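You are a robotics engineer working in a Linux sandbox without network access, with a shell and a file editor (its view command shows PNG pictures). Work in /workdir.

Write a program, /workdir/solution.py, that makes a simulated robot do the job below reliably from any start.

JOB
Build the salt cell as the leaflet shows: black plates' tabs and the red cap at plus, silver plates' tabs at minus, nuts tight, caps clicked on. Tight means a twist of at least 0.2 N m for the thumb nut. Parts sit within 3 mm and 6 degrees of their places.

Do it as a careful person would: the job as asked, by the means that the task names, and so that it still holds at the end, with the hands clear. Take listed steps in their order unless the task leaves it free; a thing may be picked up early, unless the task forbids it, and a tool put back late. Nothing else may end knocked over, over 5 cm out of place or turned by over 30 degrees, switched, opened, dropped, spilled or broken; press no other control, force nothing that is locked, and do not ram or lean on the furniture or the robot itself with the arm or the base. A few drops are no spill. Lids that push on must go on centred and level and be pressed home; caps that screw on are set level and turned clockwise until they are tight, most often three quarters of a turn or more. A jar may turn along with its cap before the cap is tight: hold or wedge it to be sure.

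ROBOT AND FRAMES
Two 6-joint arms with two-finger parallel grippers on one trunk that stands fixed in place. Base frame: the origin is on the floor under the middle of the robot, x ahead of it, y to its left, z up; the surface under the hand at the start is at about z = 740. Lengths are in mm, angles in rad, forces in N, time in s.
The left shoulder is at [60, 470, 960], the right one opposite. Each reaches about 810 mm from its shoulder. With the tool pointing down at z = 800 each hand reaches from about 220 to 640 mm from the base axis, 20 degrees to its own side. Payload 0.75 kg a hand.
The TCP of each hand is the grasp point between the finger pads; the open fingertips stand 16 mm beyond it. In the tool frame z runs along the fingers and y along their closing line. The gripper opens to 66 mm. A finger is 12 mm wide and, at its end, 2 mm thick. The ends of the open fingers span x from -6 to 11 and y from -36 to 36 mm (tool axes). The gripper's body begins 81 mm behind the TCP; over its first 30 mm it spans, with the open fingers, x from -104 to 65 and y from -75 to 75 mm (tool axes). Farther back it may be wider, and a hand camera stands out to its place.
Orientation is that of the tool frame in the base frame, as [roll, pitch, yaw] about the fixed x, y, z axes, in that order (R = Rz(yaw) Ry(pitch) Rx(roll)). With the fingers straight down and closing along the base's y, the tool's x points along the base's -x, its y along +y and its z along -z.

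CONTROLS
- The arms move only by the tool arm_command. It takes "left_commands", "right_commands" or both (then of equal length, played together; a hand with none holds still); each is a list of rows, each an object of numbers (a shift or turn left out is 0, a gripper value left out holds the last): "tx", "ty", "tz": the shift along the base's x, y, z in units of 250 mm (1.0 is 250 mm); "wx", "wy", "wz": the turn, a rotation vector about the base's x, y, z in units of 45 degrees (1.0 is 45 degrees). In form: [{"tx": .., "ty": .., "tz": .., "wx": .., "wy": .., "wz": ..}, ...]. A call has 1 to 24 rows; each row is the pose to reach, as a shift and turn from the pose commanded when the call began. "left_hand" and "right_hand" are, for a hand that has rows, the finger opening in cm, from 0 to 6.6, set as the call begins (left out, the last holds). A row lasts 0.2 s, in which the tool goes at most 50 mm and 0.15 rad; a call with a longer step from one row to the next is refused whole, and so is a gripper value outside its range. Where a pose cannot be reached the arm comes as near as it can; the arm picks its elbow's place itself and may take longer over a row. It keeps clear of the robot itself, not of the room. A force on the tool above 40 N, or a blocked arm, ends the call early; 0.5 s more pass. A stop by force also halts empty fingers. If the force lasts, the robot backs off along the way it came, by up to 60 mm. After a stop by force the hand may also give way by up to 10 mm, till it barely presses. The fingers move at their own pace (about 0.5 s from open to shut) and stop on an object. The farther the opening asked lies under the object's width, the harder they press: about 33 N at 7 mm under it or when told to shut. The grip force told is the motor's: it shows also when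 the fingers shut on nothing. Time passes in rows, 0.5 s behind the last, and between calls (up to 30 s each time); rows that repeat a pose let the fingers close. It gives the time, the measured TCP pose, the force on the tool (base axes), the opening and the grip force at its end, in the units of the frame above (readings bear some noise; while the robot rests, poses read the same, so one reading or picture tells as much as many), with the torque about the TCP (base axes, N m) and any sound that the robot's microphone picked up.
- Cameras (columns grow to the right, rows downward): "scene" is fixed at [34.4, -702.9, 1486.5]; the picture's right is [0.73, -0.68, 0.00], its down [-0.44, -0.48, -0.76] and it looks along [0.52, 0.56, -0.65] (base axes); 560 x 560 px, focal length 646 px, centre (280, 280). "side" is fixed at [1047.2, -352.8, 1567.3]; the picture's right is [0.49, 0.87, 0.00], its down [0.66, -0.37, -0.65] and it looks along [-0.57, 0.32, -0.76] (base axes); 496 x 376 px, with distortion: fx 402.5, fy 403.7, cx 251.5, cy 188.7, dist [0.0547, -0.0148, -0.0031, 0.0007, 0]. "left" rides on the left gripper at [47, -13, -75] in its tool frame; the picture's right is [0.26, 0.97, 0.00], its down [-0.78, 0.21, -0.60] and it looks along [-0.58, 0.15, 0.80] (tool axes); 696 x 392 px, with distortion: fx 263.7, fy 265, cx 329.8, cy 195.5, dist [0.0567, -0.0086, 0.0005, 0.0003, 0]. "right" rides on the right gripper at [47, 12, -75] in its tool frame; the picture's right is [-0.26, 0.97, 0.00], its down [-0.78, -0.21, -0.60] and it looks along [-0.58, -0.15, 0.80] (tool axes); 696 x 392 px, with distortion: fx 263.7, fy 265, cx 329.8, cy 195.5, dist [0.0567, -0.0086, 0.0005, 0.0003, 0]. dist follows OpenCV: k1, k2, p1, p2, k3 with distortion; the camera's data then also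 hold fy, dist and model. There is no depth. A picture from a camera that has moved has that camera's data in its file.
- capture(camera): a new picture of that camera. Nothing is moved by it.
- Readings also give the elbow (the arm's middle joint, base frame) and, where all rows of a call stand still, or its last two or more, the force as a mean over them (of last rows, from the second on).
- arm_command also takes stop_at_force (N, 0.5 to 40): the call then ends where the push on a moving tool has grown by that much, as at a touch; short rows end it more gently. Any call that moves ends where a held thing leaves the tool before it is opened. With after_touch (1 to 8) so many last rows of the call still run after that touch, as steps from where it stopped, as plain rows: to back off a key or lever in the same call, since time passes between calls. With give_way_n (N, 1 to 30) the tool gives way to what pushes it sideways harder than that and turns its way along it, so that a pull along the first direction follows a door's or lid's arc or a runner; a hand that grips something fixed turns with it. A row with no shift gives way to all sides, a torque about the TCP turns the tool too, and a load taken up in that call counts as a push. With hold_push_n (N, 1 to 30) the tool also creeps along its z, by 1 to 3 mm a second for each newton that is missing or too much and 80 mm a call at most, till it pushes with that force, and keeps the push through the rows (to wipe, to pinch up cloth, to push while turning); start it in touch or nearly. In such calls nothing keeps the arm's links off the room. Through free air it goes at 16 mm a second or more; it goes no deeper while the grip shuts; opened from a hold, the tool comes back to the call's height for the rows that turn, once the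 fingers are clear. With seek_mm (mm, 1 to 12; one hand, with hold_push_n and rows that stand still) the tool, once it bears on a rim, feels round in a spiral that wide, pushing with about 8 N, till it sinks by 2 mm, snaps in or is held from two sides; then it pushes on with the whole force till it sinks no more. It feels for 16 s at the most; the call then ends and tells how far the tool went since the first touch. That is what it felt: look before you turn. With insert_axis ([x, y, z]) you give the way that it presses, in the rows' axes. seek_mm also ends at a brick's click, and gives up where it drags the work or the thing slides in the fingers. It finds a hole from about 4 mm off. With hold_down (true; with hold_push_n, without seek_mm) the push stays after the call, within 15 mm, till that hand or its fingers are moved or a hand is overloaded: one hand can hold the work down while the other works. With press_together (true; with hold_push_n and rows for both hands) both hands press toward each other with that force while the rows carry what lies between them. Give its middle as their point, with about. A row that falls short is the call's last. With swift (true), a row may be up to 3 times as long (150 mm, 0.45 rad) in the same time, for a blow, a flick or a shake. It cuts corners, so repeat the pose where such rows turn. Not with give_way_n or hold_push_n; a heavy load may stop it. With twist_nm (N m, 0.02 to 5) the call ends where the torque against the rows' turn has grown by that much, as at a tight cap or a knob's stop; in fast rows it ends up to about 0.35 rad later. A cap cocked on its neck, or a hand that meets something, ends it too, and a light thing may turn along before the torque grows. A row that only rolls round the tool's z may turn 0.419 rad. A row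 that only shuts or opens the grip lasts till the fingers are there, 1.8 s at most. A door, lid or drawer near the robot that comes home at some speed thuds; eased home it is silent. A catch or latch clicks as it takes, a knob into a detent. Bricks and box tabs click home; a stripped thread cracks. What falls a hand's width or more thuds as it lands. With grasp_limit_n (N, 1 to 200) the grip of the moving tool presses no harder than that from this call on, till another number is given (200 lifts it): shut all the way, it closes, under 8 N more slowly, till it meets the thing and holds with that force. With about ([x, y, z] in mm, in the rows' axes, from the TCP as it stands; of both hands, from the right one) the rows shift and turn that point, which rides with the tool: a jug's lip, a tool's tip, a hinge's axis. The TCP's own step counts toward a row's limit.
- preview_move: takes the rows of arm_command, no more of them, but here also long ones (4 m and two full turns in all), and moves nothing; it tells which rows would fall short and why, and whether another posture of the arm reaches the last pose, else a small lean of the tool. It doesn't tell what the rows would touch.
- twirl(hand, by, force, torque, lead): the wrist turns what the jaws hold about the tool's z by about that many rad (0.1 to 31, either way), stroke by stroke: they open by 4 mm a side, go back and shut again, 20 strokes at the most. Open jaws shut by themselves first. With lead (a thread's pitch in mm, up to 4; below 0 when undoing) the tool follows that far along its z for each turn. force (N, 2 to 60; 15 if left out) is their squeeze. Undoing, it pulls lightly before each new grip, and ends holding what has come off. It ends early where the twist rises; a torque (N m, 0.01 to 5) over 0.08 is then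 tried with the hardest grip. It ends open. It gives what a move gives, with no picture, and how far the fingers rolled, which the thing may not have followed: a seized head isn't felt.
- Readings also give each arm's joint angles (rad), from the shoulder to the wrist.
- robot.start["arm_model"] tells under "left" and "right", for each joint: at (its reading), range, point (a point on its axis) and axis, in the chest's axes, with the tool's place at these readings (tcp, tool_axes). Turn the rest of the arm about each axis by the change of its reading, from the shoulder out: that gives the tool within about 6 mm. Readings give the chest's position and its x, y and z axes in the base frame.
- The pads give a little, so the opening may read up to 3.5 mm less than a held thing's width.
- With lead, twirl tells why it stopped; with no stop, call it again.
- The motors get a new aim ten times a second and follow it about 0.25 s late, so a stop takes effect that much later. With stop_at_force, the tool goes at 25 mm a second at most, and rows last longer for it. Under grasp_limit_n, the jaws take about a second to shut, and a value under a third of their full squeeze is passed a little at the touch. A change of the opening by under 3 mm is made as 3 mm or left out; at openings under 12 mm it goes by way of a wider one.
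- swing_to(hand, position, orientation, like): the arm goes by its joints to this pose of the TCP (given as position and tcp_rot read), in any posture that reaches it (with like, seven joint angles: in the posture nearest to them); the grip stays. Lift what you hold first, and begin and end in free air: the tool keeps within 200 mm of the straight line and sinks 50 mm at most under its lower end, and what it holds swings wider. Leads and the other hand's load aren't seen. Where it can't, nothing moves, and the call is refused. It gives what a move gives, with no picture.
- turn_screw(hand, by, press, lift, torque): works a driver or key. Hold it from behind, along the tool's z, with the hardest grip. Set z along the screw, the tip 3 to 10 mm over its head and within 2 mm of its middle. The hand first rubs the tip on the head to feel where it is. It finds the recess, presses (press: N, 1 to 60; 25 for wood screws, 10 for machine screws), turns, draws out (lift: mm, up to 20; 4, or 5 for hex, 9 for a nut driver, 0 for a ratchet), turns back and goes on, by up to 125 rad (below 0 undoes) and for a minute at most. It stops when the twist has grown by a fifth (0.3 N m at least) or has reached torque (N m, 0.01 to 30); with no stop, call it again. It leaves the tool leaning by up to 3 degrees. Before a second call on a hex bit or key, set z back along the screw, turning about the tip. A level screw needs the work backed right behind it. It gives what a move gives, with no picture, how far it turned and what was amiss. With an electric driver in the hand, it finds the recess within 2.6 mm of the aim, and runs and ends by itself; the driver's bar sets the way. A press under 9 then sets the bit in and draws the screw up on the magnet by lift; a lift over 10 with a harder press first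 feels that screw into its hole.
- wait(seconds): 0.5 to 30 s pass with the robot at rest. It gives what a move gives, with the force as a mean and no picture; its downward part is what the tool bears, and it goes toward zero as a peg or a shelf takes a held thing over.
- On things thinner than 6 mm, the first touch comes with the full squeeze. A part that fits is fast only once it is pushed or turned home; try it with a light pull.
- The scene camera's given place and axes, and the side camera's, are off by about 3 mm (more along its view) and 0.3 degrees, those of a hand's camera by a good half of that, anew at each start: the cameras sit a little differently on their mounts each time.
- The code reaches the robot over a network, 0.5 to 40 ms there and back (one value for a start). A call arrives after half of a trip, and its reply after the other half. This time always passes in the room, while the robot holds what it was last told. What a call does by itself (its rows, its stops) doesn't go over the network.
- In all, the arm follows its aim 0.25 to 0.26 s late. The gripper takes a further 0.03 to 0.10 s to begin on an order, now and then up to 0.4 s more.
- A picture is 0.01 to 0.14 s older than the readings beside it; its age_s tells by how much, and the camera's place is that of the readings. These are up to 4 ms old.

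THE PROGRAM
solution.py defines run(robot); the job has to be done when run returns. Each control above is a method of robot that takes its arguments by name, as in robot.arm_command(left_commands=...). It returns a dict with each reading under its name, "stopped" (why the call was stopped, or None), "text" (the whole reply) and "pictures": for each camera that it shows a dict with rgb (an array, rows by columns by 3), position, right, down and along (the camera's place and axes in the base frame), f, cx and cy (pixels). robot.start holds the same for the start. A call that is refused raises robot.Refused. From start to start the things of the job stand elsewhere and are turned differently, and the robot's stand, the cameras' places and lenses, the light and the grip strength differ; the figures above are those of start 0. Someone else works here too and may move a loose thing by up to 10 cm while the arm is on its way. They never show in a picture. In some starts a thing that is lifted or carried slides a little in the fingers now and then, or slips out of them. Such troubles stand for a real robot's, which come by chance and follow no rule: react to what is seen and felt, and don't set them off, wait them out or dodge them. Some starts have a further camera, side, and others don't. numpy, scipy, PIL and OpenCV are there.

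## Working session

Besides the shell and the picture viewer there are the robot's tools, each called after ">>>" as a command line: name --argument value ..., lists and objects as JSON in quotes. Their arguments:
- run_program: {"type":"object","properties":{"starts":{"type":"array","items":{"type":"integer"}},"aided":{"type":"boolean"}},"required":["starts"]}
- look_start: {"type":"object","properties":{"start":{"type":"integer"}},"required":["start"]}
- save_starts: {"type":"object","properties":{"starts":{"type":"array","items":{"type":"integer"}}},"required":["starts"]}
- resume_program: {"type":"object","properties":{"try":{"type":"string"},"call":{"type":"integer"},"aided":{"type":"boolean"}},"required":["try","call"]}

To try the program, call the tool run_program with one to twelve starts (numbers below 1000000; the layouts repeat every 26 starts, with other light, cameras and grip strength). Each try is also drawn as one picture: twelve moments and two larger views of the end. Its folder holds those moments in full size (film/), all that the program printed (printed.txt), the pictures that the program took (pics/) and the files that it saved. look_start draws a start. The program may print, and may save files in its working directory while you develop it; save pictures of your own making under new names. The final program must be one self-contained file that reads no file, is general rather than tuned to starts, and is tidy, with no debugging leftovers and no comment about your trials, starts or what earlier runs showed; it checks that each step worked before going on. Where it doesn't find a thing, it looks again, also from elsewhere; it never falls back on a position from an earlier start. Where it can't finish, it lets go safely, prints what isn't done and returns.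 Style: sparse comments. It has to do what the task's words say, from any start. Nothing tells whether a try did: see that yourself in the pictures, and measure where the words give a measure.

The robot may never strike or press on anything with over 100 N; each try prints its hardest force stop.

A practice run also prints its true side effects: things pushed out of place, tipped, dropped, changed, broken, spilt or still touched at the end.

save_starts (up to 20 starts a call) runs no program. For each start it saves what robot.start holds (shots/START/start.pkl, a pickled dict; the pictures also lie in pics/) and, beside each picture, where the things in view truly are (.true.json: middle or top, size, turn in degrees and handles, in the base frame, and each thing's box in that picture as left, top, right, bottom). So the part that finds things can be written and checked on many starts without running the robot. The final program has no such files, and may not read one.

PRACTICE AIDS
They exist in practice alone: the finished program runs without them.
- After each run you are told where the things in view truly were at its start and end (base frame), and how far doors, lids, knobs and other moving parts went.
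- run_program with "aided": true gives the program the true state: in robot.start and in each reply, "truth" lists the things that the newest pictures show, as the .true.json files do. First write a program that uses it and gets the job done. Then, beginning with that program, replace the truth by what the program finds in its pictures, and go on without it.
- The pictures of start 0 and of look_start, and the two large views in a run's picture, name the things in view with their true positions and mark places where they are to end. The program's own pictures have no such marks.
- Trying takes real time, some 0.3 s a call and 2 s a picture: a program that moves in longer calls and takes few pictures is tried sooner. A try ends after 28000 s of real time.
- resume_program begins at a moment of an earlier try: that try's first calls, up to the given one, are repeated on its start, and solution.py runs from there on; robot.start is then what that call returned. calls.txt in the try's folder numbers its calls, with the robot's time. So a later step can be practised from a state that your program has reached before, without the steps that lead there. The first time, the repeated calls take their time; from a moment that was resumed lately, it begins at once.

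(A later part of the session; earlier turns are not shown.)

>>> run_program --starts '[9,10,11,12,13,15,16,17,18,20,21,25]' --aided true

```text
start 9: the program ran to its end; ended at 1466 s after 844 calls; force stops 0; side effects: none; picture: runs/040_start9/film.png
truly, at the start (base frame, mm): anode plate middle [599.0, 345.0, 755.0], turned 156.0 degrees; spacer ring middle [338.0, 20.0, 744.0], turned 115.0 degrees; spacer ring middle [351.0, -320.0, 744.0], turned 10.0 degrees; cathode plate middle [581.0, -270.0, 755.0], turned 180.0 degrees; spacer ring middle [395.0, 184.0, 744.0], turned 65.0 degrees; spacer ring middle [371.0, -443.0, 744.0], turned 179.0 degrees; anode plate middle [566.0, 271.0, 755.0], turned 156.0 degrees; spacer ring middle [382.0, 230.0, 744.0], turned 169.0 degrees; spacer ring middle [528.0, -547.0, 744.0], turned -57.0 degrees; cathode plate middle [581.0, -350.0, 755.0], turned 180.0 degrees; spacer ring middle [641.0, 94.0, 744.0], turned -16.0 degrees; spacer ring middle [418.0, -179.0, 744.0], turned -144.0 degrees; anode plate middle [534.0, 198.0, 755.0], turned 156.0 degrees; clamp bar middle [570.0, -430.0, 758.0], turned 0.0 degrees; thumb nut middle [414.0, -104.0, 747.0], turned -18.0 degrees; thumb nut middle [360.0, -156.0, 747.0], turned 171.0 degrees
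truly, at the end (base frame, mm): anode plate middle [550.0, -89.0, 808.0], turned -90.0 degrees; spacer ring middle [550.0, -60.0, 793.0], turned 77.0 degrees; spacer ring middle [551.0, -139.0, 774.0], turned 45.0 degrees; cathode plate middle [551.0, -88.0, 778.0], turned -90.0 degrees; spacer ring middle [550.0, -139.0, 793.0], turned 30.0 degrees; spacer ring middle [551.0, -59.0, 774.0], turned -94.0 degrees; anode plate middle [550.0, -88.0, 788.0], turned -90.0 degrees; spacer ring middle [550.0, -59.0, 803.0], turned 134.0 degrees; spacer ring middle [550.0, -140.0, 783.0], turned -3.0 degrees; cathode plate middle [550.0, -88.0, 798.0], turned -90.0 degrees; spacer ring middle [550.0, -140.0, 803.0], turned -76.0 degrees; spacer ring middle [551.0, -59.0, 783.0], turned -147.0 degrees; anode plate middle [550.0, -88.0, 769.0], turned -90.0 degrees; clamp bar middle [550.0, -100.0, 813.0], turned 90.0 degrees; thumb nut middle [551.0, -139.0, 825.0], turned 159.0 degrees; thumb nut middle [550.0, -59.0, 825.0], turned -10.0 degrees
  STOP 136 stopped in row 7 (right hand): the held thing left the tool; the commanded pose is now the measured one
136 TROUBLE the silver plate slipped out of the fingers
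  STOP 226 stopped in row 5 (right hand): the held thing left the tool; the commanded pose is now the measured one
226 TROUBLE the black plate slipped out of the fingers
   800 heard snap
   839 heard snap
real 3342 cpu 90 pics 176

start 10: the program ran to its end; ended at 1416 s after 767 calls; force stops 0; side effects: none; picture: runs/040_start10/film.png
truly, at the start (base frame, mm): anode plate middle [554.0, 289.0, 755.0], turned -174.0 degrees; spacer ring middle [448.0, 99.0, 744.0], turned 52.0 degrees; spacer ring middle [332.0, 19.0, 744.0], turned -56.0 degrees; cathode plate middle [579.0, -298.0, 755.0], turned -159.0 degrees; spacer ring middle [536.0, 417.0, 744.0], turned 149.0 degrees; spacer ring middle [399.0, 6.0, 744.0], turned 52.0 degrees; anode plate middle [562.0, 209.0, 755.0], turned -174.0 degrees; spacer ring middle [671.0, 387.0, 744.0], turned -123.0 degrees; spacer ring middle [399.0, -140.0, 744.0], turned -114.0 degrees; cathode plate middle [609.0, -372.0, 755.0], turned -159.0 degrees; spacer ring middle [401.0, 45.0, 744.0], turned 144.0 degrees; spacer ring middle [270.0, -407.0, 744.0], turned -149.0 degrees; anode plate middle [570.0, 130.0, 755.0], turned -174.0 degrees; clamp bar middle [627.0, -451.0, 758.0], turned 21.0 degrees; thumb nut middle [331.0, -147.0, 747.0], turned -142.0 degrees; thumb nut middle [466.0, -226.0, 747.0], turned -125.0 degrees
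truly, at the end (base frame, mm): anode plate middle [549.0, -88.0, 809.0], turned -90.0 degrees; spacer ring middle [550.0, -140.0, 794.0], turned 16.0 degrees; spacer ring middle [550.0, -59.0, 784.0], turned -98.0 degrees; cathode plate middle [549.0, -88.0, 799.0], turned -90.0 degrees; spacer ring middle [549.0, -59.0, 804.0], turned 89.0 degrees; spacer ring middle [549.0, -139.0, 784.0], turned 41.0 degrees; anode plate middle [550.0, -88.0, 789.0], turned -90.0 degrees; spacer ring middle [549.0, -140.0, 804.0], turned 152.0 degrees; spacer ring middle [550.0, -140.0, 774.0], turned -138.0 degrees; cathode plate middle [549.0, -88.0, 779.0], turned -90.0 degrees; spacer ring middle [549.0, -60.0, 794.0], turned 114.0 degrees; spacer ring middle [550.0, -59.0, 774.0], turned -53.0 degrees; anode plate middle [549.0, -88.0, 769.0], turned -90.0 degrees; clamp bar middle [549.0, -99.0, 813.0], turned -90.0 degrees; thumb nut middle [550.0, -59.0, 825.0], turned 178.0 degrees; thumb nut middle [550.0, -139.0, 825.0], turned -150.0 degrees
103 TROUBLE the ring is not where it was
   762 heard snap
766 TROUBLE a black cap is out of reach
766 TROUBLE a black cap is out of reach
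766 TROUBLE a black cap is out of reach
766 TROUBLE a black cap is out of reach
766 TROUBLE a black cap is out of reach
766 TROUBLE a black cap is out of reach
766 TROUBLE a black cap is out of reach
766 TROUBLE a black cap is out of reach
766 TROUBLE a black cap is out of reach
766 TROUBLE a black cap is out of reach
766 TROUBLE a black cap is out of reach
766 TROUBLE a black cap is out of reach
Stopped, since a black cap is out of reach. Not done: black cap
real 2899 cpu 141 pics 151

start 11: the program ran to its end; ended at 1332 s after 724 calls; force stops 0; side effects: none; picture: runs/040_start11/film.png
truly, at the start (base frame, mm): anode plate middle [559.0, 236.0, 755.0], turned 177.0 degrees; spacer ring middle [660.0, -202.0, 744.0], turned 85.0 degrees; spacer ring middle [416.0, 43.0, 744.0], turned 60.0 degrees; cathode plate middle [557.0, -399.0, 755.0], turned 166.0 degrees; spacer ring middle [263.0, -57.0, 744.0], turned -122.0 degrees; spacer ring middle [397.0, -175.0, 744.0], turned 123.0 degrees; anode plate middle [555.0, 156.0, 755.0], turned 177.0 degrees; spacer ring middle [371.0, 49.0, 744.0], turned -147.0 degrees; spacer ring middle [439.0, -207.0, 744.0], turned -19.0 degrees; cathode plate middle [537.0, -477.0, 755.0], turned 166.0 degrees; spacer ring middle [331.0, -127.0, 744.0], turned 60.0 degrees; spacer ring middle [400.0, -123.0, 744.0], turned -86.0 degrees; anode plate middle [551.0, 76.0, 755.0], turned 177.0 degrees; clamp bar middle [507.0, -552.0, 758.0], turned -14.0 degrees; thumb nut middle [338.0, -48.0, 747.0], turned 162.0 degrees; thumb nut middle [338.0, -210.0, 747.0], turned -15.0 degrees
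truly, at the end (base frame, mm): anode plate middle [548.0, -189.0, 808.0], turned -90.0 degrees; spacer ring middle [549.0, -160.0, 774.0], turned 47.0 degrees; spacer ring middle [549.0, -240.0, 803.0], turned 24.0 degrees; cathode plate middle [548.0, -188.0, 778.0], turned -90.0 degrees; spacer ring middle [549.0, -240.0, 783.0], turned -136.0 degrees; spacer ring middle [549.0, -160.0, 783.0], turned 123.0 degrees; anode plate middle [549.0, -190.0, 788.0], turned -90.0 degrees; spacer ring middle [549.0, -160.0, 803.0], turned -173.0 degrees; spacer ring middle [549.0, -160.0, 793.0], turned -20.0 degrees; cathode plate middle [549.0, -189.0, 798.0], turned -90.0 degrees; spacer ring middle [549.0, -240.0, 774.0], turned 60.0 degrees; spacer ring middle [549.0, -240.0, 793.0], turned -75.0 degrees; anode plate middle [549.0, -188.0, 769.0], turned -90.0 degrees; clamp bar middle [548.0, -200.0, 813.0], turned -90.0 degrees; thumb nut middle [549.0, -240.0, 825.0], turned -21.0 degrees; thumb nut middle [549.0, -160.0, 825.0], turned 154.0 degrees
  STOP 496 stopped in row 5 (right hand): the held thing left the tool; the commanded pose is now the measured one
   691 heard snap
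   719 heard snap
real 2989 cpu 81 pics 146

start 12: the program ran to its end; ended at 1548 s after 869 calls; force stops 0; side effects: none; picture: runs/040_start12/film.png
truly, at the start (base frame, mm): anode plate middle [614.0, 295.0, 755.0], turned -170.0 degrees; spacer ring middle [548.0, 374.0, 744.0], turned 122.0 degrees; spacer ring middle [416.0, -342.0, 744.0], turned -16.0 degrees; cathode plate middle [526.0, -291.0, 755.0], turned -177.0 degrees; spacer ring middle [378.0, 199.0, 744.0], turned -145.0 degrees; spacer ring middle [275.0, -215.0, 744.0], turned -152.0 degrees; anode plate middle [629.0, 216.0, 755.0], turned -170.0 degrees; spacer ring middle [479.0, 220.0, 744.0], turned 175.0 degrees; spacer ring middle [413.0, -163.0, 744.0], turned -92.0 degrees; cathode plate middle [531.0, -371.0, 755.0], turned -177.0 degrees; spacer ring middle [432.0, 11.0, 744.0], turned -30.0 degrees; spacer ring middle [312.0, -393.0, 744.0], turned 138.0 degrees; anode plate middle [643.0, 137.0, 755.0], turned -170.0 degrees; clamp bar middle [524.0, -451.0, 758.0], turned 3.0 degrees; thumb nut middle [447.0, -39.0, 747.0], turned -100.0 degrees; thumb nut middle [421.0, -104.0, 747.0], turned 127.0 degrees
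truly, at the end (base frame, mm): anode plate middle [550.0, -90.0, 809.0], turned -90.0 degrees; spacer ring middle [550.0, -140.0, 804.0], turned 62.0 degrees; spacer ring middle [551.0, -60.0, 784.0], turned -28.0 degrees; cathode plate middle [550.0, -90.0, 779.0], turned -90.0 degrees; spacer ring middle [550.0, -141.0, 794.0], turned -143.0 degrees; spacer ring middle [551.0, -141.0, 774.0], turned -79.0 degrees; anode plate middle [550.0, -88.0, 789.0], turned -90.0 degrees; spacer ring middle [550.0, -61.0, 804.0], turned 125.0 degrees; spacer ring middle [550.0, -140.0, 784.0], turned -104.0 degrees; cathode plate middle [550.0, -90.0, 799.0], turned -90.0 degrees; spacer ring middle [550.0, -60.0, 794.0], turned -46.0 degrees; spacer ring middle [550.0, -60.0, 774.0], turned -127.0 degrees; anode plate middle [550.0, -89.0, 769.0], turned -90.0 degrees; clamp bar middle [550.0, -100.0, 813.0], turned -90.0 degrees; thumb nut middle [550.0, -140.0, 825.0], turned -112.0 degrees; thumb nut middle [551.0, -60.0, 825.0], turned 90.0 degrees
  STOP 61 stopped in row 5 (right hand): the held thing left the tool; the commanded pose is now the measured one
61 TROUBLE the bar slipped out of the fingers
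  STOP 153 stopped in row 3 (right hand): the held thing left the tool; the commanded pose is now the measured one
153 TROUBLE the silver plate slipped out of the fingers
  STOP 161 stopped in row 5 (right hand): the held thing left the tool; the commanded pose is now the measured one
161 TROUBLE the silver plate slipped out of the fingers
  STOP 445 stopped in row 5 (right hand): the held thing left the tool; the commanded pose is now the measured one
445 TROUBLE the bar slipped out of the fingers
   816 heard snap
822 TROUBLE the black cap is not where it was
   864 heard snap
real 2956 cpu 109 pics 186

start 13: the program ran to its end; ended at 1461 s after 836 calls; force stops 0; side effects: none; picture: runs/040_start13/film.png
truly, at the start (base frame, mm): anode plate middle [599.0, 352.0, 755.0], turned -180.0 degrees; spacer ring middle [591.0, 96.0, 744.0], turned 139.0 degrees; spacer ring middle [536.0, 104.0, 744.0], turned -119.0 degrees; cathode plate middle [509.0, -314.0, 755.0], turned 172.0 degrees; spacer ring middle [365.0, -26.0, 744.0], turned -17.0 degrees; spacer ring middle [459.0, -25.0, 744.0], turned -150.0 degrees; anode plate middle [599.0, 272.0, 755.0], turned -180.0 degrees; spacer ring middle [641.0, 115.0, 744.0], turned 28.0 degrees; spacer ring middle [345.0, -292.0, 744.0], turned -115.0 degrees; cathode plate middle [497.0, -393.0, 755.0], turned 172.0 degrees; spacer ring middle [440.0, 397.0, 744.0], turned -90.0 degrees; spacer ring middle [317.0, -142.0, 744.0], turned 14.0 degrees; anode plate middle [600.0, 192.0, 755.0], turned -180.0 degrees; clamp bar middle [475.0, -471.0, 758.0], turned -8.0 degrees; thumb nut middle [407.0, 22.0, 747.0], turned 24.0 degrees; thumb nut middle [424.0, -191.0, 747.0], turned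 45.0 degrees
truly, at the end (base frame, mm): anode plate middle [549.0, -88.0, 809.0], turned -90.0 degrees; spacer ring middle [550.0, -139.0, 794.0], turned 89.0 degrees; spacer ring middle [549.0, -59.0, 794.0], turned 167.0 degrees; cathode plate middle [549.0, -89.0, 799.0], turned -90.0 degrees; spacer ring middle [549.0, -59.0, 784.0], turned -42.0 degrees; spacer ring middle [550.0, -139.0, 784.0], turned -162.0 degrees; anode plate middle [549.0, -89.0, 789.0], turned -89.0 degrees; spacer ring middle [549.0, -59.0, 804.0], turned -22.0 degrees; spacer ring middle [550.0, -59.0, 774.0], turned -55.0 degrees; cathode plate middle [549.0, -89.0, 779.0], turned -90.0 degrees; spacer ring middle [550.0, -139.0, 774.0], turned 51.0 degrees; anode plate middle [549.0, -88.0, 769.0], turned -90.0 degrees; clamp bar middle [550.0, -100.0, 813.0], turned -90.0 degrees; thumb nut middle [550.0, -139.0, 825.0], turned -23.0 degrees; thumb nut middle [550.0, -59.0, 825.0], turned -9.0 degrees; red terminal cap middle [570.0, 22.0, 808.0], turned 116.0 degrees
31 TROUBLE the red cap lies the other way round
  STOP 744 stopped in row 4 (right hand): the held thing left the tool; the commanded pose is now the measured one
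765 TROUBLE the red cap is not where it was
   789 heard snap
796 TROUBLE the black cap is not where it was
   831 heard snap
real 2783 cpu 92 pics 171

start 15: the program ran to its end; ended at 1401 s after 672 calls; force stops 0; side effects: none; picture: runs/040_start15/film.png
truly, at the start (base frame, mm): anode plate middle [621.0, 290.0, 755.0], turned 168.0 degrees; spacer ring middle [477.0, 99.0, 744.0], turned -8.0 degrees; spacer ring middle [407.0, -177.0, 744.0], turned 1.0 degrees; cathode plate middle [528.0, -288.0, 755.0], turned -178.0 degrees; spacer ring middle [397.0, 151.0, 744.0], turned -14.0 degrees; spacer ring middle [662.0, -288.0, 744.0], turned 16.0 degrees; anode plate middle [604.0, 212.0, 755.0], turned 168.0 degrees; spacer ring middle [727.0, 325.0, 744.0], turned 130.0 degrees; spacer ring middle [365.0, -317.0, 744.0], turned 76.0 degrees; cathode plate middle [531.0, -368.0, 755.0], turned -178.0 degrees; spacer ring middle [340.0, -103.0, 744.0], turned -107.0 degrees; spacer ring middle [644.0, -403.0, 744.0], turned 163.0 degrees; anode plate middle [587.0, 134.0, 755.0], turned 168.0 degrees; clamp bar middle [522.0, -448.0, 758.0], turned 2.0 degrees; thumb nut middle [449.0, -83.0, 747.0], turned -149.0 degrees; thumb nut middle [383.0, -232.0, 747.0], turned 26.0 degrees
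truly, at the end (base frame, mm): anode plate middle [621.0, 290.0, 755.0], turned 168.0 degrees; spacer ring middle [477.0, 99.0, 744.0], turned -8.0 degrees; spacer ring middle [407.0, -177.0, 744.0], turned 1.0 degrees; cathode plate middle [528.0, -288.0, 755.0], turned -178.0 degrees; spacer ring middle [397.0, 151.0, 744.0], turned -14.0 degrees; spacer ring middle [662.0, -288.0, 744.0], turned 16.0 degrees; anode plate middle [282.0, 124.0, 751.0], turned -80.0 degrees; spacer ring middle [727.0, 325.0, 744.0], turned 130.0 degrees; spacer ring middle [365.0, -317.0, 744.0], turned 76.0 degrees; cathode plate middle [531.0, -368.0, 755.0], turned -178.0 degrees; spacer ring middle [340.0, -103.0, 744.0], turned -107.0 degrees; spacer ring middle [644.0, -403.0, 744.0], turned 163.0 degrees; anode plate middle [272.0, 112.0, 749.0], turned -80.0 degrees; clamp bar middle [278.0, 99.0, 744.0], turned -76.0 degrees; thumb nut middle [449.0, -83.0, 747.0], turned -149.0 degrees; thumb nut middle [383.0, -232.0, 747.0], turned 26.0 degrees
  STOP 93 stopped in row 5 (left hand): the held thing left the tool; the commanded pose is now the measured one
93 TROUBLE the black plate slipped out of the fingers
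110 TROUBLE the black plate is not where it was
158 TROUBLE the black plate was missed
189 TROUBLE the bar is not where it was
277 TROUBLE no bar is to be found
331 TROUBLE no bar is to be found
386 TROUBLE no bar is to be found
444 TROUBLE no bar is to be found
500 TROUBLE no bar is to be found
555 TROUBLE no bar is to be found
615 TROUBLE no bar is to be found
671 TROUBLE no bar is to be found
Stopped, since no bar is to be found. Not done: black plate, ring, ring, silver plate, ring, ring, black plate, ring, ring, silver plate, ring, ring, black plate, bar, nut, nut, red cap, black cap
real 1338 cpu 223 pics 282

start 16: the program ran to its end; ended at 846 s after 461 calls; force stops 0; side effects: none; picture: runs/040_start16/film.png
truly, at the start (base frame, mm): anode plate middle [592.0, 325.0, 755.0], turned -170.0 degrees; spacer ring middle [257.0, 164.0, 744.0], turned -157.0 degrees; spacer ring middle [310.0, -337.0, 744.0], turned 31.0 degrees; cathode plate middle [581.0, -270.0, 755.0], turned 180.0 degrees; spacer ring middle [413.0, 173.0, 744.0], turned 8.0 degrees; spacer ring middle [673.0, -503.0, 744.0], turned 3.0 degrees; anode plate middle [606.0, 246.0, 755.0], turned -170.0 degrees; spacer ring middle [387.0, 38.0, 744.0], turned 173.0 degrees; spacer ring middle [350.0, -233.0, 744.0], turned 69.0 degrees; cathode plate middle [581.0, -350.0, 755.0], turned 180.0 degrees; spacer ring middle [451.0, 175.0, 744.0], turned 173.0 degrees; spacer ring middle [331.0, -49.0, 744.0], turned -103.0 degrees; anode plate middle [620.0, 168.0, 755.0], turned -170.0 degrees; clamp bar middle [570.0, -430.0, 758.0], turned 0.0 degrees; thumb nut middle [397.0, -86.0, 747.0], turned 101.0 degrees; thumb nut middle [441.0, -252.0, 747.0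], turned -111.0 degrees
truly, at the end (base frame, mm): anode plate middle [373.0, 117.0, 749.0], turned -152.0 degrees; spacer ring middle [551.0, -60.0, 794.0], turned 179.0 degrees; spacer ring middle [551.0, -60.0, 774.0], turned 101.0 degrees; cathode plate middle [550.0, -88.0, 779.0], turned -90.0 degrees; spacer ring middle [550.0, -140.0, 794.0], turned -14.0 degrees; spacer ring middle [550.0, -139.0, 784.0], turned 41.0 degrees; anode plate middle [551.0, -89.0, 789.0], turned -90.0 degrees; spacer ring middle [550.0, -139.0, 804.0], turned 123.0 degrees; spacer ring middle [549.0, -140.0, 774.0], turned 75.0 degrees; cathode plate middle [551.0, -88.0, 799.0], turned -90.0 degrees; spacer ring middle [551.0, -59.0, 804.0], turned 141.0 degrees; spacer ring middle [551.0, -59.0, 784.0], turned -43.0 degrees; anode plate middle [550.0, -88.0, 769.0], turned -90.0 degrees; clamp bar middle [362.0, 104.0, 744.0], turned 31.0 degrees; thumb nut middle [397.0, -86.0, 747.0], turned 101.0 degrees; thumb nut middle [441.0, -252.0, 747.0], turned -111.0 degrees
197 TROUBLE the ring is not where it was
  STOP 233 stopped in row 5 (left hand): the held thing left the tool; the commanded pose is now the measured one
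233 TROUBLE the black plate slipped out of the fingers
  STOP 241 stopped in row 6 (left hand): the held thing left the tool; the commanded pose is now the measured one
241 TROUBLE the black plate slipped out of the fingers
  STOP 428 stopped in row 10 (right hand): the held thing left the tool; the commanded pose is now the measured one
428 TROUBLE the black plate slipped out of the fingers
435 TROUBLE the hand does not get down to the black plate
456 TROUBLE the hand does not get down to the black plate
458 TROUBLE the black plate is not where it was
460 TROUBLE the bar cannot be laid under the plate
460 TROUBLE the bar cannot be laid under the plate
460 TROUBLE the bar cannot be laid under the plate
460 TROUBLE the bar cannot be laid under the plate
460 TROUBLE the bar cannot be laid under the plate
460 TROUBLE the bar cannot be laid under the plate
460 TROUBLE the bar cannot be laid under the plate
460 TROUBLE the bar cannot be laid under the plate
Stopped, since the bar cannot be laid under the plate. Not done: black plate, bar, nut, nut, red cap, black cap
real 1020 cpu 99 pics 135

start 17: the program ran to its end; ended at 1382 s after 784 calls; force stops 0; side effects: none; picture: runs/040_start17/film.png
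truly, at the start (base frame, mm): anode plate middle [610.0, 299.0, 755.0], turned -169.0 degrees; spacer ring middle [435.0, 237.0, 744.0], turned 117.0 degrees; spacer ring middle [456.0, -330.0, 744.0], turned -174.0 degrees; cathode plate middle [618.0, -304.0, 755.0], turned 170.0 degrees; spacer ring middle [469.0, -5.0, 744.0], turned 135.0 degrees; spacer ring middle [327.0, -371.0, 744.0], turned 19.0 degrees; anode plate middle [625.0, 220.0, 755.0], turned -169.0 degrees; spacer ring middle [478.0, 254.0, 744.0], turned -162.0 degrees; spacer ring middle [433.0, -247.0, 744.0], turned -73.0 degrees; cathode plate middle [603.0, -383.0, 755.0], turned 170.0 degrees; spacer ring middle [415.0, 386.0, 744.0], turned -98.0 degrees; spacer ring middle [454.0, -167.0, 744.0], turned -142.0 degrees; anode plate middle [641.0, 142.0, 755.0], turned -169.0 degrees; clamp bar middle [578.0, -460.0, 758.0], turned -10.0 degrees; thumb nut middle [445.0, -123.0, 747.0], turned 36.0 degrees; thumb nut middle [370.0, -168.0, 747.0], turned -149.0 degrees
truly, at the end (base frame, mm): anode plate middle [550.0, -88.0, 809.0], turned -90.0 degrees; spacer ring middle [550.0, -139.0, 794.0], turned 83.0 degrees; spacer ring middle [550.0, -139.0, 774.0], turned -152.0 degrees; cathode plate middle [550.0, -89.0, 799.0], turned -90.0 degrees; spacer ring middle [550.0, -60.0, 794.0], turned 148.0 degrees; spacer ring middle [551.0, -59.0, 774.0], turned 78.0 degrees; anode plate middle [550.0, -88.0, 789.0], turned -90.0 degrees; spacer ring middle [550.0, -59.0, 804.0], turned 160.0 degrees; spacer ring middle [551.0, -60.0, 784.0], turned -28.0 degrees; cathode plate middle [550.0, -88.0, 779.0], turned -90.0 degrees; spacer ring middle [550.0, -139.0, 804.0], turned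 -119.0 degrees; spacer ring middle [550.0, -140.0, 784.0], turned -95.0 degrees; anode plate middle [550.0, -88.0, 769.0], turned -90.0 degrees; clamp bar middle [550.0, -99.0, 813.0], turned 90.0 degrees; thumb nut middle [550.0, -139.0, 825.0], turned 15.0 degrees; thumb nut middle [551.0, -59.0, 825.0], turned 174.0 degrees
77 TROUBLE the ring is not where it was
   746 heard snap
   779 heard snap
real 2787 cpu 73 pics 156

start 18: the program ran to its end; ended at 1453 s after 839 calls; force stops 0; side effects: none; picture: runs/040_start18/film.png
truly, at the start (base frame, mm): anode plate middle [645.0, 339.0, 755.0], turned 167.0 degrees; spacer ring middle [502.0, 398.0, 744.0], turned -103.0 degrees; spacer ring middle [451.0, -7.0, 744.0], turned -86.0 degrees; cathode plate middle [627.0, -292.0, 755.0], turned 177.0 degrees; spacer ring middle [413.0, 186.0, 744.0], turned -26.0 degrees; spacer ring middle [445.0, -166.0, 744.0], turned 170.0 degrees; anode plate middle [626.0, 261.0, 755.0], turned 167.0 degrees; spacer ring middle [336.0, -41.0, 744.0], turned 46.0 degrees; spacer ring middle [556.0, -539.0, 744.0], turned -66.0 degrees; cathode plate middle [623.0, -372.0, 755.0], turned 177.0 degrees; spacer ring middle [449.0, 81.0, 744.0], turned -141.0 degrees; spacer ring middle [442.0, -363.0, 744.0], turned 67.0 degrees; anode plate middle [608.0, 183.0, 755.0], turned 167.0 degrees; clamp bar middle [608.0, -451.0, 758.0], turned -3.0 degrees; thumb nut middle [445.0, -106.0, 747.0], turned 110.0 degrees; thumb nut middle [356.0, -208.0, 747.0], turned -93.0 degrees
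truly, at the end (base frame, mm): anode plate middle [549.0, -89.0, 809.0], turned -90.0 degrees; spacer ring middle [550.0, -59.0, 794.0], turned -113.0 degrees; cathode plate middle [549.0, -89.0, 799.0], turned -90.0 degrees; spacer ring middle [550.0, -60.0, 804.0], turned -51.0 degrees; spacer ring middle [550.0, -139.0, 774.0], turned 170.0 degrees; anode plate middle [550.0, -88.0, 789.0], turned -90.0 degrees; spacer ring middle [550.0, -59.0, 784.0], turned -4.0 degrees; cathode plate middle [549.0, -89.0, 779.0], turned -90.0 degrees; spacer ring middle [550.0, -140.0, 794.0], turned -178.0 degrees; spacer ring middle [550.0, -59.0, 774.0], turned 127.0 degrees; anode plate middle [550.0, -88.0, 769.0], turned -91.0 degrees; clamp bar middle [549.0, -99.0, 813.0], turned 90.0 degrees; thumb nut middle [550.0, -139.0, 825.0], turned -158.0 degrees; thumb nut middle [550.0, -59.0, 825.0], turned -158.0 degrees; red terminal cap middle [572.0, 22.0, 808.0], turned 171.0 degrees; black terminal cap middle [530.0, 22.0, 808.0], turned -165.0 degrees
  STOP 704 stopped in row 5 (right hand): the held thing left the tool; the commanded pose is now the measured one
773 TROUBLE the red cap does not go on
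   803 heard snap
   834 heard snap
real 2961 cpu 87 pics 174

start 20: the program ran to its end; ended at 1485 s after 830 calls; force stops 0; side effects: none; picture: runs/040_start20/film.png
truly, at the start (base frame, mm): anode plate middle [544.0, 209.0, 755.0], turned -172.0 degrees; spacer ring middle [438.0, -267.0, 744.0], turned 119.0 degrees; spacer ring middle [357.0, -402.0, 744.0], turned -3.0 degrees; cathode plate middle [599.0, -395.0, 755.0], turned -179.0 degrees; spacer ring middle [436.0, -47.0, 744.0], turned -148.0 degrees; spacer ring middle [470.0, -391.0, 744.0], turned 155.0 degrees; anode plate middle [554.0, 129.0, 755.0], turned -172.0 degrees; spacer ring middle [712.0, 256.0, 744.0], turned -7.0 degrees; spacer ring middle [286.0, -204.0, 744.0], turned -127.0 degrees; cathode plate middle [600.0, -475.0, 755.0], turned -179.0 degrees; spacer ring middle [306.0, 226.0, 744.0], turned 146.0 degrees; spacer ring middle [487.0, -633.0, 744.0], turned -78.0 degrees; anode plate middle [565.0, 50.0, 755.0], turned -172.0 degrees; clamp bar middle [589.0, -555.0, 758.0], turned 1.0 degrees; thumb nut middle [451.0, -157.0, 747.0], turned -94.0 degrees; thumb nut middle [391.0, -274.0, 747.0], turned -54.0 degrees
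truly, at the end (base frame, mm): anode plate middle [548.0, -190.0, 809.0], turned -90.0 degrees; spacer ring middle [549.0, -240.0, 784.0], turned 132.0 degrees; spacer ring middle [549.0, -160.0, 774.0], turned -2.0 degrees; cathode plate middle [548.0, -190.0, 799.0], turned -90.0 degrees; spacer ring middle [549.0, -240.0, 794.0], turned -172.0 degrees; spacer ring middle [549.0, -160.0, 784.0], turned -180.0 degrees; anode plate middle [549.0, -188.0, 789.0], turned -90.0 degrees; spacer ring middle [549.0, -240.0, 804.0], turned -90.0 degrees; spacer ring middle [550.0, -239.0, 774.0], turned -153.0 degrees; cathode plate middle [549.0, -189.0, 779.0], turned -89.0 degrees; spacer ring middle [549.0, -160.0, 804.0], turned 110.0 degrees; spacer ring middle [549.0, -160.0, 794.0], turned -15.0 degrees; anode plate middle [549.0, -189.0, 769.0], turned -89.0 degrees; clamp bar middle [548.0, -200.0, 814.0], turned 90.0 degrees; thumb nut middle [549.0, -240.0, 825.0], turned -73.0 degrees; thumb nut middle [549.0, -160.0, 825.0], turned -64.0 degrees
  STOP 557 stopped in row 5 (right hand): the held thing left the tool; the commanded pose is now the measured one
   759 heard snap
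769 TROUBLE the black cap did not come along
779 TROUBLE the black cap did not come along
789 TROUBLE the black cap did not come along
798 TROUBLE the black cap did not come along
   825 heard snap
real 2925 cpu 114 pics 179

start 21: the program ran to its end; ended at 1421 s after 780 calls; force stops 0; side effects: none; picture: runs/040_start21/film.png
truly, at the start (base frame, mm): anode plate middle [600.0, 255.0, 755.0], turned 179.0 degrees; spacer ring middle [654.0, -141.0, 744.0], turned 19.0 degrees; spacer ring middle [352.0, -294.0, 744.0], turned -133.0 degrees; cathode plate middle [593.0, -336.0, 755.0], turned 178.0 degrees; spacer ring middle [370.0, 198.0, 744.0], turned 149.0 degrees; spacer ring middle [686.0, -207.0, 744.0], turned 15.0 degrees; anode plate middle [598.0, 175.0, 755.0], turned 179.0 degrees; spacer ring middle [463.0, 139.0, 744.0], turned -80.0 degrees; spacer ring middle [393.0, -314.0, 744.0], turned 81.0 degrees; cathode plate middle [591.0, -416.0, 755.0], turned 178.0 degrees; spacer ring middle [608.0, 353.0, 744.0], turned 97.0 degrees; spacer ring middle [734.0, -497.0, 744.0], turned 103.0 degrees; anode plate middle [596.0, 95.0, 755.0], turned 179.0 degrees; clamp bar middle [578.0, -496.0, 758.0], turned -2.0 degrees; thumb nut middle [424.0, -110.0, 747.0], turned 72.0 degrees; thumb nut middle [417.0, -207.0, 747.0], turned -159.0 degrees
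truly, at the end (base frame, mm): anode plate middle [549.0, -141.0, 808.0], turned -91.0 degrees; spacer ring middle [550.0, -111.0, 783.0], turned 56.0 degrees; spacer ring middle [550.0, -111.0, 774.0], turned -166.0 degrees; cathode plate middle [550.0, -140.0, 778.0], turned -91.0 degrees; spacer ring middle [550.0, -112.0, 803.0], turned 152.0 degrees; spacer ring middle [549.0, -190.0, 783.0], turned 18.0 degrees; anode plate middle [549.0, -141.0, 788.0], turned -91.0 degrees; spacer ring middle [549.0, -191.0, 793.0], turned -118.0 degrees; spacer ring middle [549.0, -191.0, 774.0], turned 83.0 degrees; cathode plate middle [550.0, -140.0, 798.0], turned -90.0 degrees; spacer ring middle [549.0, -192.0, 803.0], turned 14.0 degrees; spacer ring middle [550.0, -111.0, 793.0], turned 164.0 degrees; anode plate middle [550.0, -140.0, 769.0], turned -91.0 degrees; clamp bar middle [549.0, -151.0, 813.0], turned 89.0 degrees; thumb nut middle [549.0, -191.0, 825.0], turned -108.0 degrees; thumb nut middle [550.0, -111.0, 825.0], turned 22.0 degrees
33 TROUBLE the ring is not where it was
  STOP 557 stopped in row 4 (right hand): the held thing left the tool; the commanded pose is now the measured one
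   744 heard snap
   775 heard snap
real 3176 cpu 85 pics 161

start 25: the program ran to its end; ended at 1447 s after 808 calls; force stops 0; side effects: none; picture: runs/040_start25/film.png
truly, at the start (base frame, mm): anode plate middle [580.0, 347.0, 755.0], turned 178.0 degrees; spacer ring middle [348.0, -56.0, 744.0], turned -119.0 degrees; spacer ring middle [700.0, -388.0, 744.0], turned -81.0 degrees; cathode plate middle [597.0, -288.0, 755.0], turned 172.0 degrees; spacer ring middle [472.0, 60.0, 744.0], turned -30.0 degrees; spacer ring middle [333.0, -125.0, 744.0], turned 168.0 degrees; anode plate middle [577.0, 267.0, 755.0], turned 178.0 degrees; spacer ring middle [455.0, 266.0, 744.0], turned -10.0 degrees; spacer ring middle [255.0, -156.0, 744.0], turned -3.0 degrees; cathode plate middle [586.0, -367.0, 755.0], turned 172.0 degrees; spacer ring middle [696.0, 147.0, 744.0], turned -77.0 degrees; spacer ring middle [333.0, -242.0, 744.0], turned 67.0 degrees; anode plate middle [573.0, 187.0, 755.0], turned 178.0 degrees; clamp bar middle [564.0, -445.0, 758.0], turned -8.0 degrees; thumb nut middle [450.0, -59.0, 747.0], turned 60.0 degrees; thumb nut middle [435.0, -110.0, 747.0], turned 24.0 degrees
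truly, at the end (base frame, mm): anode plate middle [550.0, -89.0, 809.0], turned -90.0 degrees; spacer ring middle [550.0, -140.0, 784.0], turned -138.0 degrees; spacer ring middle [550.0, -60.0, 794.0], turned -44.0 degrees; cathode plate middle [549.0, -88.0, 799.0], turned -90.0 degrees; spacer ring middle [550.0, -140.0, 794.0], turned -67.0 degrees; spacer ring middle [550.0, -59.0, 784.0], turned -133.0 degrees; anode plate middle [550.0, -88.0, 789.0], turned -90.0 degrees; spacer ring middle [550.0, -59.0, 804.0], turned -47.0 degrees; spacer ring middle [550.0, -140.0, 774.0], turned 69.0 degrees; cathode plate middle [550.0, -89.0, 779.0], turned -91.0 degrees; spacer ring middle [549.0, -140.0, 804.0], turned -62.0 degrees; spacer ring middle [550.0, -59.0, 774.0], turned 125.0 degrees; anode plate middle [550.0, -88.0, 769.0], turned -90.0 degrees; clamp bar middle [549.0, -99.0, 813.0], turned 90.0 degrees; thumb nut middle [550.0, -139.0, 825.0], turned 46.0 degrees; thumb nut middle [550.0, -59.0, 825.0], turned -14.0 degrees
   772 heard snap
   803 heard snap
real 3201 cpu 81 pics 156
```

```bash
cd /workdir/runs; for s in 15 16; do echo == $s; sed -n '/survey/,$p' 040_start$s/log.txt | grep -v "poke\| on \| low \|confirm" | awk -v s=$s '(s==15 && $1<290) || (s==16 && ($1>220 && $1<260 || $1>405))' | cut -c1-135; done
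```

```text
== 15
  74  186 p32 survey [547.97 -95.92 740.11] ['silver plate', 'ring']
  74  186 p32 PICK right bar [ 523. -444.  754.] -> [270. 100. 740.] cost 2.5 tilt 12 top
  78  197 p33 down -1.1 [-1.39  0.61 -1.12]
  80  200 p33 held 27.0 [-1.21  0.   -1.39  0.   -0.28  0.  ]
  86  210 p35 PICK left black plate [572. 146. 754.] -> [271. 103. 748.] cost 2.1 tilt 20 top
  91  227 p36 down 0.3 [0.02 0.97 0.27]
  93  230 p36 TROUBLE the black plate slipped out of the fingers
  95  232 p37 det black plate 0.53 1.00 [569. 148. 754.]
  95  232 p37 PICK left black plate [569. 148. 754.] -> [271. 103. 748.] cost 4.0 tilt 21 top
  99  239 p38 down 5.3 [-0.42 -0.58 -1.34]
 101  242 p38 held 49.4 [ 0.58  0.   -1.01  0.   -0.12  0.  ]
 107  251 p40 PICK right black plate [273.  99. 748.] -> [547. -90. 768.] cost 0.2 tilt 35 top
 110  259 p41 TROUBLE the black plate is not where it was
 127  297 p48 det black plate 0.27 0.78 [268. 101. 752.]
 137  311 p53 PICK left black plate [588. 228. 754.] -> [271. 106. 748.] cost 3.4 tilt 20 top
 141  319 p54 down 2.4 [-0.67  0.11  0.26]
 143  322 p54 held 49.4 [ 0.46  0.    0.38 -0.    0.    0.  ]
 149  330 p56 PICK right black plate [275. 104. 748.] -> [548. -87. 768.] cost 2.0 tilt 20 top
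 155  347 p57 down 3.5 [-0.82 -1.63 -4.22]
 158  351 p57 TROUBLE the black plate was missed
 186  410 p69 PICK right bar [270. 106. 740.] -> [310. 140. 740.] cost 0.3 tilt 30 under
 189  418 p70 TROUBLE the bar is not where it was
 277  609 p107 TROUBLE no bar is to be found
== 16
 222  415 p71 held 15.9 [-0.18  0.    1.02 -0.    0.22 -0.  ]
 228  423 p73 PICK left black plate [602. 241. 754.] -> [370. 100. 748.] cost 0.4 tilt 30 under
 231  427 p74 down -0.4 [ 0.52 -0.19 -0.37]
 233  430 p74 TROUBLE the black plate slipped out of the fingers
 235  433 p75 det black plate 0.51 0.98 [603. 240. 754.]
 235  433 p75 PICK left black plate [603. 240. 754.] -> [369. 100. 748.] cost 1.0 tilt 31 under
 238  440 p76 down 1.2 [ 0.17 -0.75  1.16]
 240  443 p76 held 49.3 [ 0.76  0.    0.38 -0.    0.11 -0.  ]
 241  445 p76 TROUBLE the black plate slipped out of the fingers
 243  449 p77 det black plate 0.52 0.86 [557. 190. 754.]
 243  449 p77 PICK left black plate [557. 190. 754.] -> [369. 100. 748.] cost 0.3 tilt 35 under
 247  459 p78 down 1.8 [ 1.7  -0.65 -0.92]
 249  462 p78 held 49.3 [ 0.48  0.   -1.82 -0.    0.26 -0.  ]
 255  469 p80 PICK right black plate [372.  98. 748.] -> [ 556. -104.  789.] cost 1.5 tilt 35 top
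 259  481 p81 down 0.2 [-0.73  2.2   0.2 ]
 407  720 p123 PICK left black plate [589. 321. 754.] -> [370. 100. 748.] cost 0.9 tilt 22 under
 411  730 p124 down 0.3 [-0.94 -0.7   0.27]
 413  733 p124 held 49.3 [-0.82  0.    0.33 -0.    0.04 -0.  ]
 419  740 p126 PICK right black plate [369. 100. 748.] -> [ 557. -103.  808.] cost 1.7 tilt 35 top
 425  757 p127 down 3.2 [-0.3   0.75 -1.87]
 427  760 p127 held 49.3 [ 2.26 -0.   -2.45 -0.    0.21 -0.  ]
 428  762 p127 TROUBLE the black plate slipped out of the fingers
 430  765 p128 det black plate 0.44 0.89 [382.  12. 748.]
 430  765 p128 PICK right black plate [382.  12. 748.] -> [ 557. -103.  808.] cost 3.9 tilt 23 top
 434  772 p129 down 15.3 [-1.53  9.57 13.88]
 435  774 p129 TROUBLE the hand does not get down to the black plate
 435  774 p129 PICK left black plate [380.  15. 740.] -> [370. 100. 748.] cost 0.6 tilt 1 under
 441  789 p130 down 3.2 [ 0.27 -3.86  3.18]
 443  791 p130 held 49.3 [ 2.24 -0.    3.23  0.    0.44  0.  ]
 449  799 p132 PICK right black plate [370. 105. 748.] -> [ 557. -103.  808.] cost 4.2 tilt 20 top
 455  813 p133 down 5.8 [3.9  3.49 6.06]
 456  814 p133 TROUBLE the hand does not get down to the black plate
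 456  814 p133 PICK right black plate [370. 105. 748.] -> [ 557. -104.  808.] cost 5.8 tilt 35 top
 458  818 p134 TROUBLE the black plate is not where it was
 460  821 p135 det black plate 0.38 1.00 [370. 108. 748.]
 460  821 p135 TROUBLE the bar cannot be laid under the plate
 460  821 p135 TROUBLE the bar cannot be laid under the plate
 460  821 p135 TROUBLE the bar cannot be laid under the plate
 460  821 p135 TROUBLE the bar cannot be laid under the plate
 460  821 p135 TROUBLE the bar cannot be laid under the plate
 460  821 p135 TROUBLE the bar cannot be laid under the plate
 460  821 p135 TROUBLE the bar cannot be laid under the plate
 460  821 p135 TROUBLE the bar cannot be laid under the plate
```

```bash
cd /workdir/runs; for s in 9 12; do echo == $s; grep -B4 -A5 slipped 040_start$s/log.txt | cut -c1-135; done; echo; grep -v "poke\| on \| low \|confirm" 040_start10/log.txt | grep -i "black cap" | head -5| cut -c1-150;  grep -A30 "snapped" 040_start20/log.txt | cut -c1-150 | head -32
```

```text
== 9
 130  250 p40 confirm ring 32 1.0 [  0.09 -39.84  29.99]
 130  250 p40 PICK right silver plate [ 563. -271.  754.] -> [ 544. -100.  778.] cost 4.0 tilt 20 top
 133  255 p41 down 0.1 [0.48 0.9  0.13]
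 135  258 p41 held 49.4 [-0.17  0.   -0.43 -0.    0.02  0.  ]
 136  260 p41 TROUBLE the silver plate slipped out of the fingers
 138  263 p42 det silver plate 0.49 0.86 [ 560. -305.  755.]
 138  263 p42 PICK right silver plate [ 560. -305.  755.] -> [ 544. -100.  778.] cost 4.0 tilt 42 top
 142  271 p43 down 2.1 [ 1.39 -0.34  0.77]
 144  274 p43 held 49.2 [-1.49  0.   -0.57 -0.   -0.14  0.  ]
 151  286 p46 poke 0 [ 0.96  1.72 -0.66  0.53  1.63  3.05] [ 1.    1.56 -0.3   0.46  1.47  3.48] [0. 0.] 1.0
--
 213  372 p63 held 49.4 [-0.61 -0.   -0.38  0.    0.11  0.  ]
 219  381 p65 PICK right black plate [308. 118. 748.] -> [ 544. -100.  789.] cost 1.9 tilt 28 top
 223  391 p66 down 1.2 [-0.19  0.02  1.23]
 225  394 p66 held 49.0 [-1.42 -0.    1.04  0.   -0.22 -0.  ]
 226  396 p66 TROUBLE the black plate slipped out of the fingers
 228  398 p67 det black plate 0.36 0.96 [319. 105. 749.]
 228  398 p67 PICK right black plate [319. 105. 749.] -> [ 544. -100.  789.] cost 2.4 tilt 42 top
 232  405 p68 down 2.5 [-0.09  1.3  -1.19]
 234  408 p68 held 49.4 [ 0.16 -0.   -1.51  0.   -0.16 -0.  ]
 240  414 p71 poke 0 [ -1.08   0.97 -12.18  -0.78   0.91  -9.18] [ -0.77   0.84 -11.53  -0.57   0.81  -9.47] [0. 0.] 0.99
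== 12
  55  146 p24 det black plate 0.61 0.98 [617. 208. 754.]
  55  146 p24 survey [ 546.03 -105.25  740.19] []
  55  146 p24 PICK right bar [ 517. -457.  754.] -> [270. 140. 740.] cost 3.1 tilt 20 top
  59  157 p25 down -0.6 [-1.75 -0.98 -0.58]
  61  161 p25 TROUBLE the bar slipped out of the fingers
  63  164 p26 det bar 0.70 1.00 [ 522. -458.  754.]
  63  164 p26 PICK right bar [ 522. -458.  754.] -> [270. 140. 740.] cost 6.1 tilt 12 top
  67  171 p27 down 3.9 [-2.05  0.25 -0.37]
  69  174 p27 held 27.2 [-0.2  -0.   -0.73  0.    0.29 -0.  ]
  75  184 p29 PICK left black plate [631. 130. 754.] -> [269. 138. 748.] cost 2.1 tilt 39 top
--
 147  308 p47 confirm ring 41 1.0 [ -0.2  -40.66  30.06]
 147  308 p47 PICK right silver plate [ 510. -297.  754.] -> [ 546. -104.  778.] cost 5.4 tilt 12 top
 150  315 p48 down 0.3 [-0.81 -0.53  0.35]
 152  318 p48 held 49.2 [ 0.69  0.    0.32 -0.    0.04 -0.  ]
 153  320 p48 TROUBLE the silver plate slipped out of the fingers
 155  322 p49 det silver plate 0.60 1.00 [ 507. -299.  755.]
 155  322 p49 PICK right silver plate [ 507. -299.  755.] -> [ 546. -104.  778.] cost 6.3 tilt 42 top
 159  332 p50 down 3.5 [0.85 0.31 0.07]
 161  335 p50 TROUBLE the silver plate slipped out of the fingers
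 163  339 p51 det silver plate 0.65 1.00 [ 506. -297.  755.]
 163  339 p51 PICK right silver plate [ 506. -297.  755.] -> [ 546. -104.  778.] cost 7.0 tilt 42 top
 166  348 p52 down 1.2 [0.53 1.71 1.18]
 168  350 p52 held 49.0 [-1.94  0.    0.02  0.   -0.14  0.  ]
 175  363 p55 poke 0 [ 2.89  1.98 -0.39  3.3   1.88  3.52] [ 2.58  2.42 -0.09  3.16  2.39  1.93] [0. 0.] 0.98
--
 436  751 p127 on [ -0.13   0.17 -20.55  -0.23   0.11 -17.45]
 439  754 p128 confirm black plate 92 0.96 [-0.34  0.05 67.5 ]
 439  754 p128 PICK right bar [269. 138. 740.] -> [ 546. -105.  811.] cost 1.2 tilt 28 top
 443  761 p129 down 3.3 [ 1.7  -0.91 -0.73]
 445  764 p129 TROUBLE the bar slipped out of the fingers
 447  766 p130 det bar 0.63 1.00 [271. 137. 741.]
 447  766 p130 PICK right bar [271. 137. 741.] -> [ 546. -105.  811.] cost 1.2 tilt 20 top
 451  772 p131 down 2.6 [ 0.44  1.67 -0.76]
 453  775 p131 held 27.2 [-1.45 -0.   -1.28  0.   -0.12 -0.  ]
 459  782 p134 poke 0 [ 0.29  1.22 -5.52  0.63  1.14 -2.02] [ 0.41  0.86 -5.47  0.81  0.79 -2.17] [0. 0.] 0.96

   8   21 p3 det black cap 0.31 0.64 [641. 122. 748.]
  13   42 p5 det black cap 0.42 0.70 [634. 119. 748.]
  13   42 p5 det black cap 0.41 0.75 [643. 204. 748.]
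  19   66 p8 det black cap 0.52 0.67 [349. -60. 748.]
  19   66 p8 det black cap 0.41 0.69 [629. 207. 748.]
 763 1321 p160 snapped [ 21.64 120.89  58.16] 0.9910911776901893
 763 1321 p160 drag [-43.3 -25.    0. ] -8.535787215522419 [ 0.55  0.75  1.74  1.78  0.64 -1.46] [10.3  23.25 23.25]
 769 1341 p162 dragged [-43.34 -24.17  -0.  ] 0.007448362309931582
 769 1341 p162 TROUBLE the black cap did not come along
 772 1349 p163 det black cap 0.54 1.00 [476. -90. 748.]
 772 1349 p163 drag [-35.36 -35.36   0.  ] -8.6467401477267 [ 0.54  0.76  1.72  1.84  0.68 -1.16] [ 8.03 20.05 20.05]
 779 1372 p165 dragged [-34.   -34.95  -0.  ] 0.023438940667111417
 779 1372 p165 TROUBLE the black cap did not come along
 782 1379 p166 det black cap 0.53 0.99 [475. -85. 748.]
 782 1379 p166 drag [-43.3 -25.    0. ] -8.529215598268479 [ 1.    0.82  1.6  -1.61  0.58  2.36] [13.12 24.12 24.12]
 789 1404 p168 dragged [-42.24 -25.09  -0.  ] 0.007579280365872212
 789 1404 p168 TROUBLE the black cap did not come along
 792 1411 p169 det black cap 0.62 0.99 [467. -61. 748.]
 792 1411 p169 drag [-35.36 -35.36   0.  ] -8.667370049888609 [0.57 0.76 1.77 1.88 0.7  1.57] [16.3 16.3 16.3]
 798 1430 p171 dragged [-34.56 -34.65  -0.  ] 0.0
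 798 1430 p171 TROUBLE the black cap did not come along
 800 1434 p172 det black cap 0.64 1.00 [464. -59. 748.]
 800 1434 p172 PICK right black cap [464. -59. 748.] -> [527. -75. 798.] cost 5.5 tilt 22 under
 803 1444 p173 mouth black cap 0.64 0.82
 804 1446 p173 down 1.0 [0.13 0.36 1.04]
 806 1449 p173 held 14.8 [ 1.04  0.    0.43  0.   -0.02 -0.  ]
 813 1459 p176 poke 0 [ 0.27 -0.01 -8.13] [ 0.96 -0.12 -8.67] [0. 0.] 1.0
 816 1462 p177 confirm black cap 28 0.85 [-20.81 120.79  59.17]
 816 1462 p177 cap right 0.3404750134359408 25.416985508791395 -0.42920290379389253
 822 1474 p178 press 5 [-9.8 -8.2  8. ]  [0.65 0.08 0.18]
 823 1475 p178 press 9 [-2.2 -2.  12.3]  [ 0.33 -0.38  0.01]
 824 1476 p178 press 13 [ 5.1  6.2 14.3]  [ 0.11 -0.65 -0.26]
 825 1477 p178 press 17 [ 5.9  5.3 18.5] snap [-0.93 -1.83 -1.22]
 829 1482 p179 snapped [-20.79 120.81  57.48] 0.8722998235795817
```

```bash
cd /workdir/dev; python tl.py '../runs/040_start15/d0{38,39,40,41,42,48}_v.jpg' 2 1 2>/dev/null || true; cat tl.py
```

```text
0
import sys,glob,cv2,numpy as np
from u import save,tile
# usage: tl.py glob ncols scale [x0 y0 x1 y1 as fractions]
F=sum([sorted(glob.glob(g)) for g in sys.argv[1].split(',')],[]);n=int(sys.argv[2]);s=float(sys.argv[3]);b=[float(x) for x in sys.argv[4:8]] or [0,0,1,1]
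ims=[]
for f in F:
    im=cv2.imread(f)[...,::-1];h,w=im.shape[:2];im=im[int(b[1]*h):int(b[3]*h),int(b[0]*w):int(b[2]*w)]
    im=cv2.resize(im,None,fx=s,fy=s,interpolation=cv2.INTER_CUBIC if s>1 else cv2.INTER_AREA).copy();cv2.putText(im,f.split('/')[-1][1:-4],(3,im.shape[0]-5),0,.5,(255,80,0),2);ims.append(im)
print(len(ims));save('a',tile(ims,n))
```

```bash
cd /workdir/dev; python tl.py '../runs/040_start15/d03[89]_v.jpg,../runs/040_start15/d04[0128]_v.jpg' 2 1
```

```text
6
```

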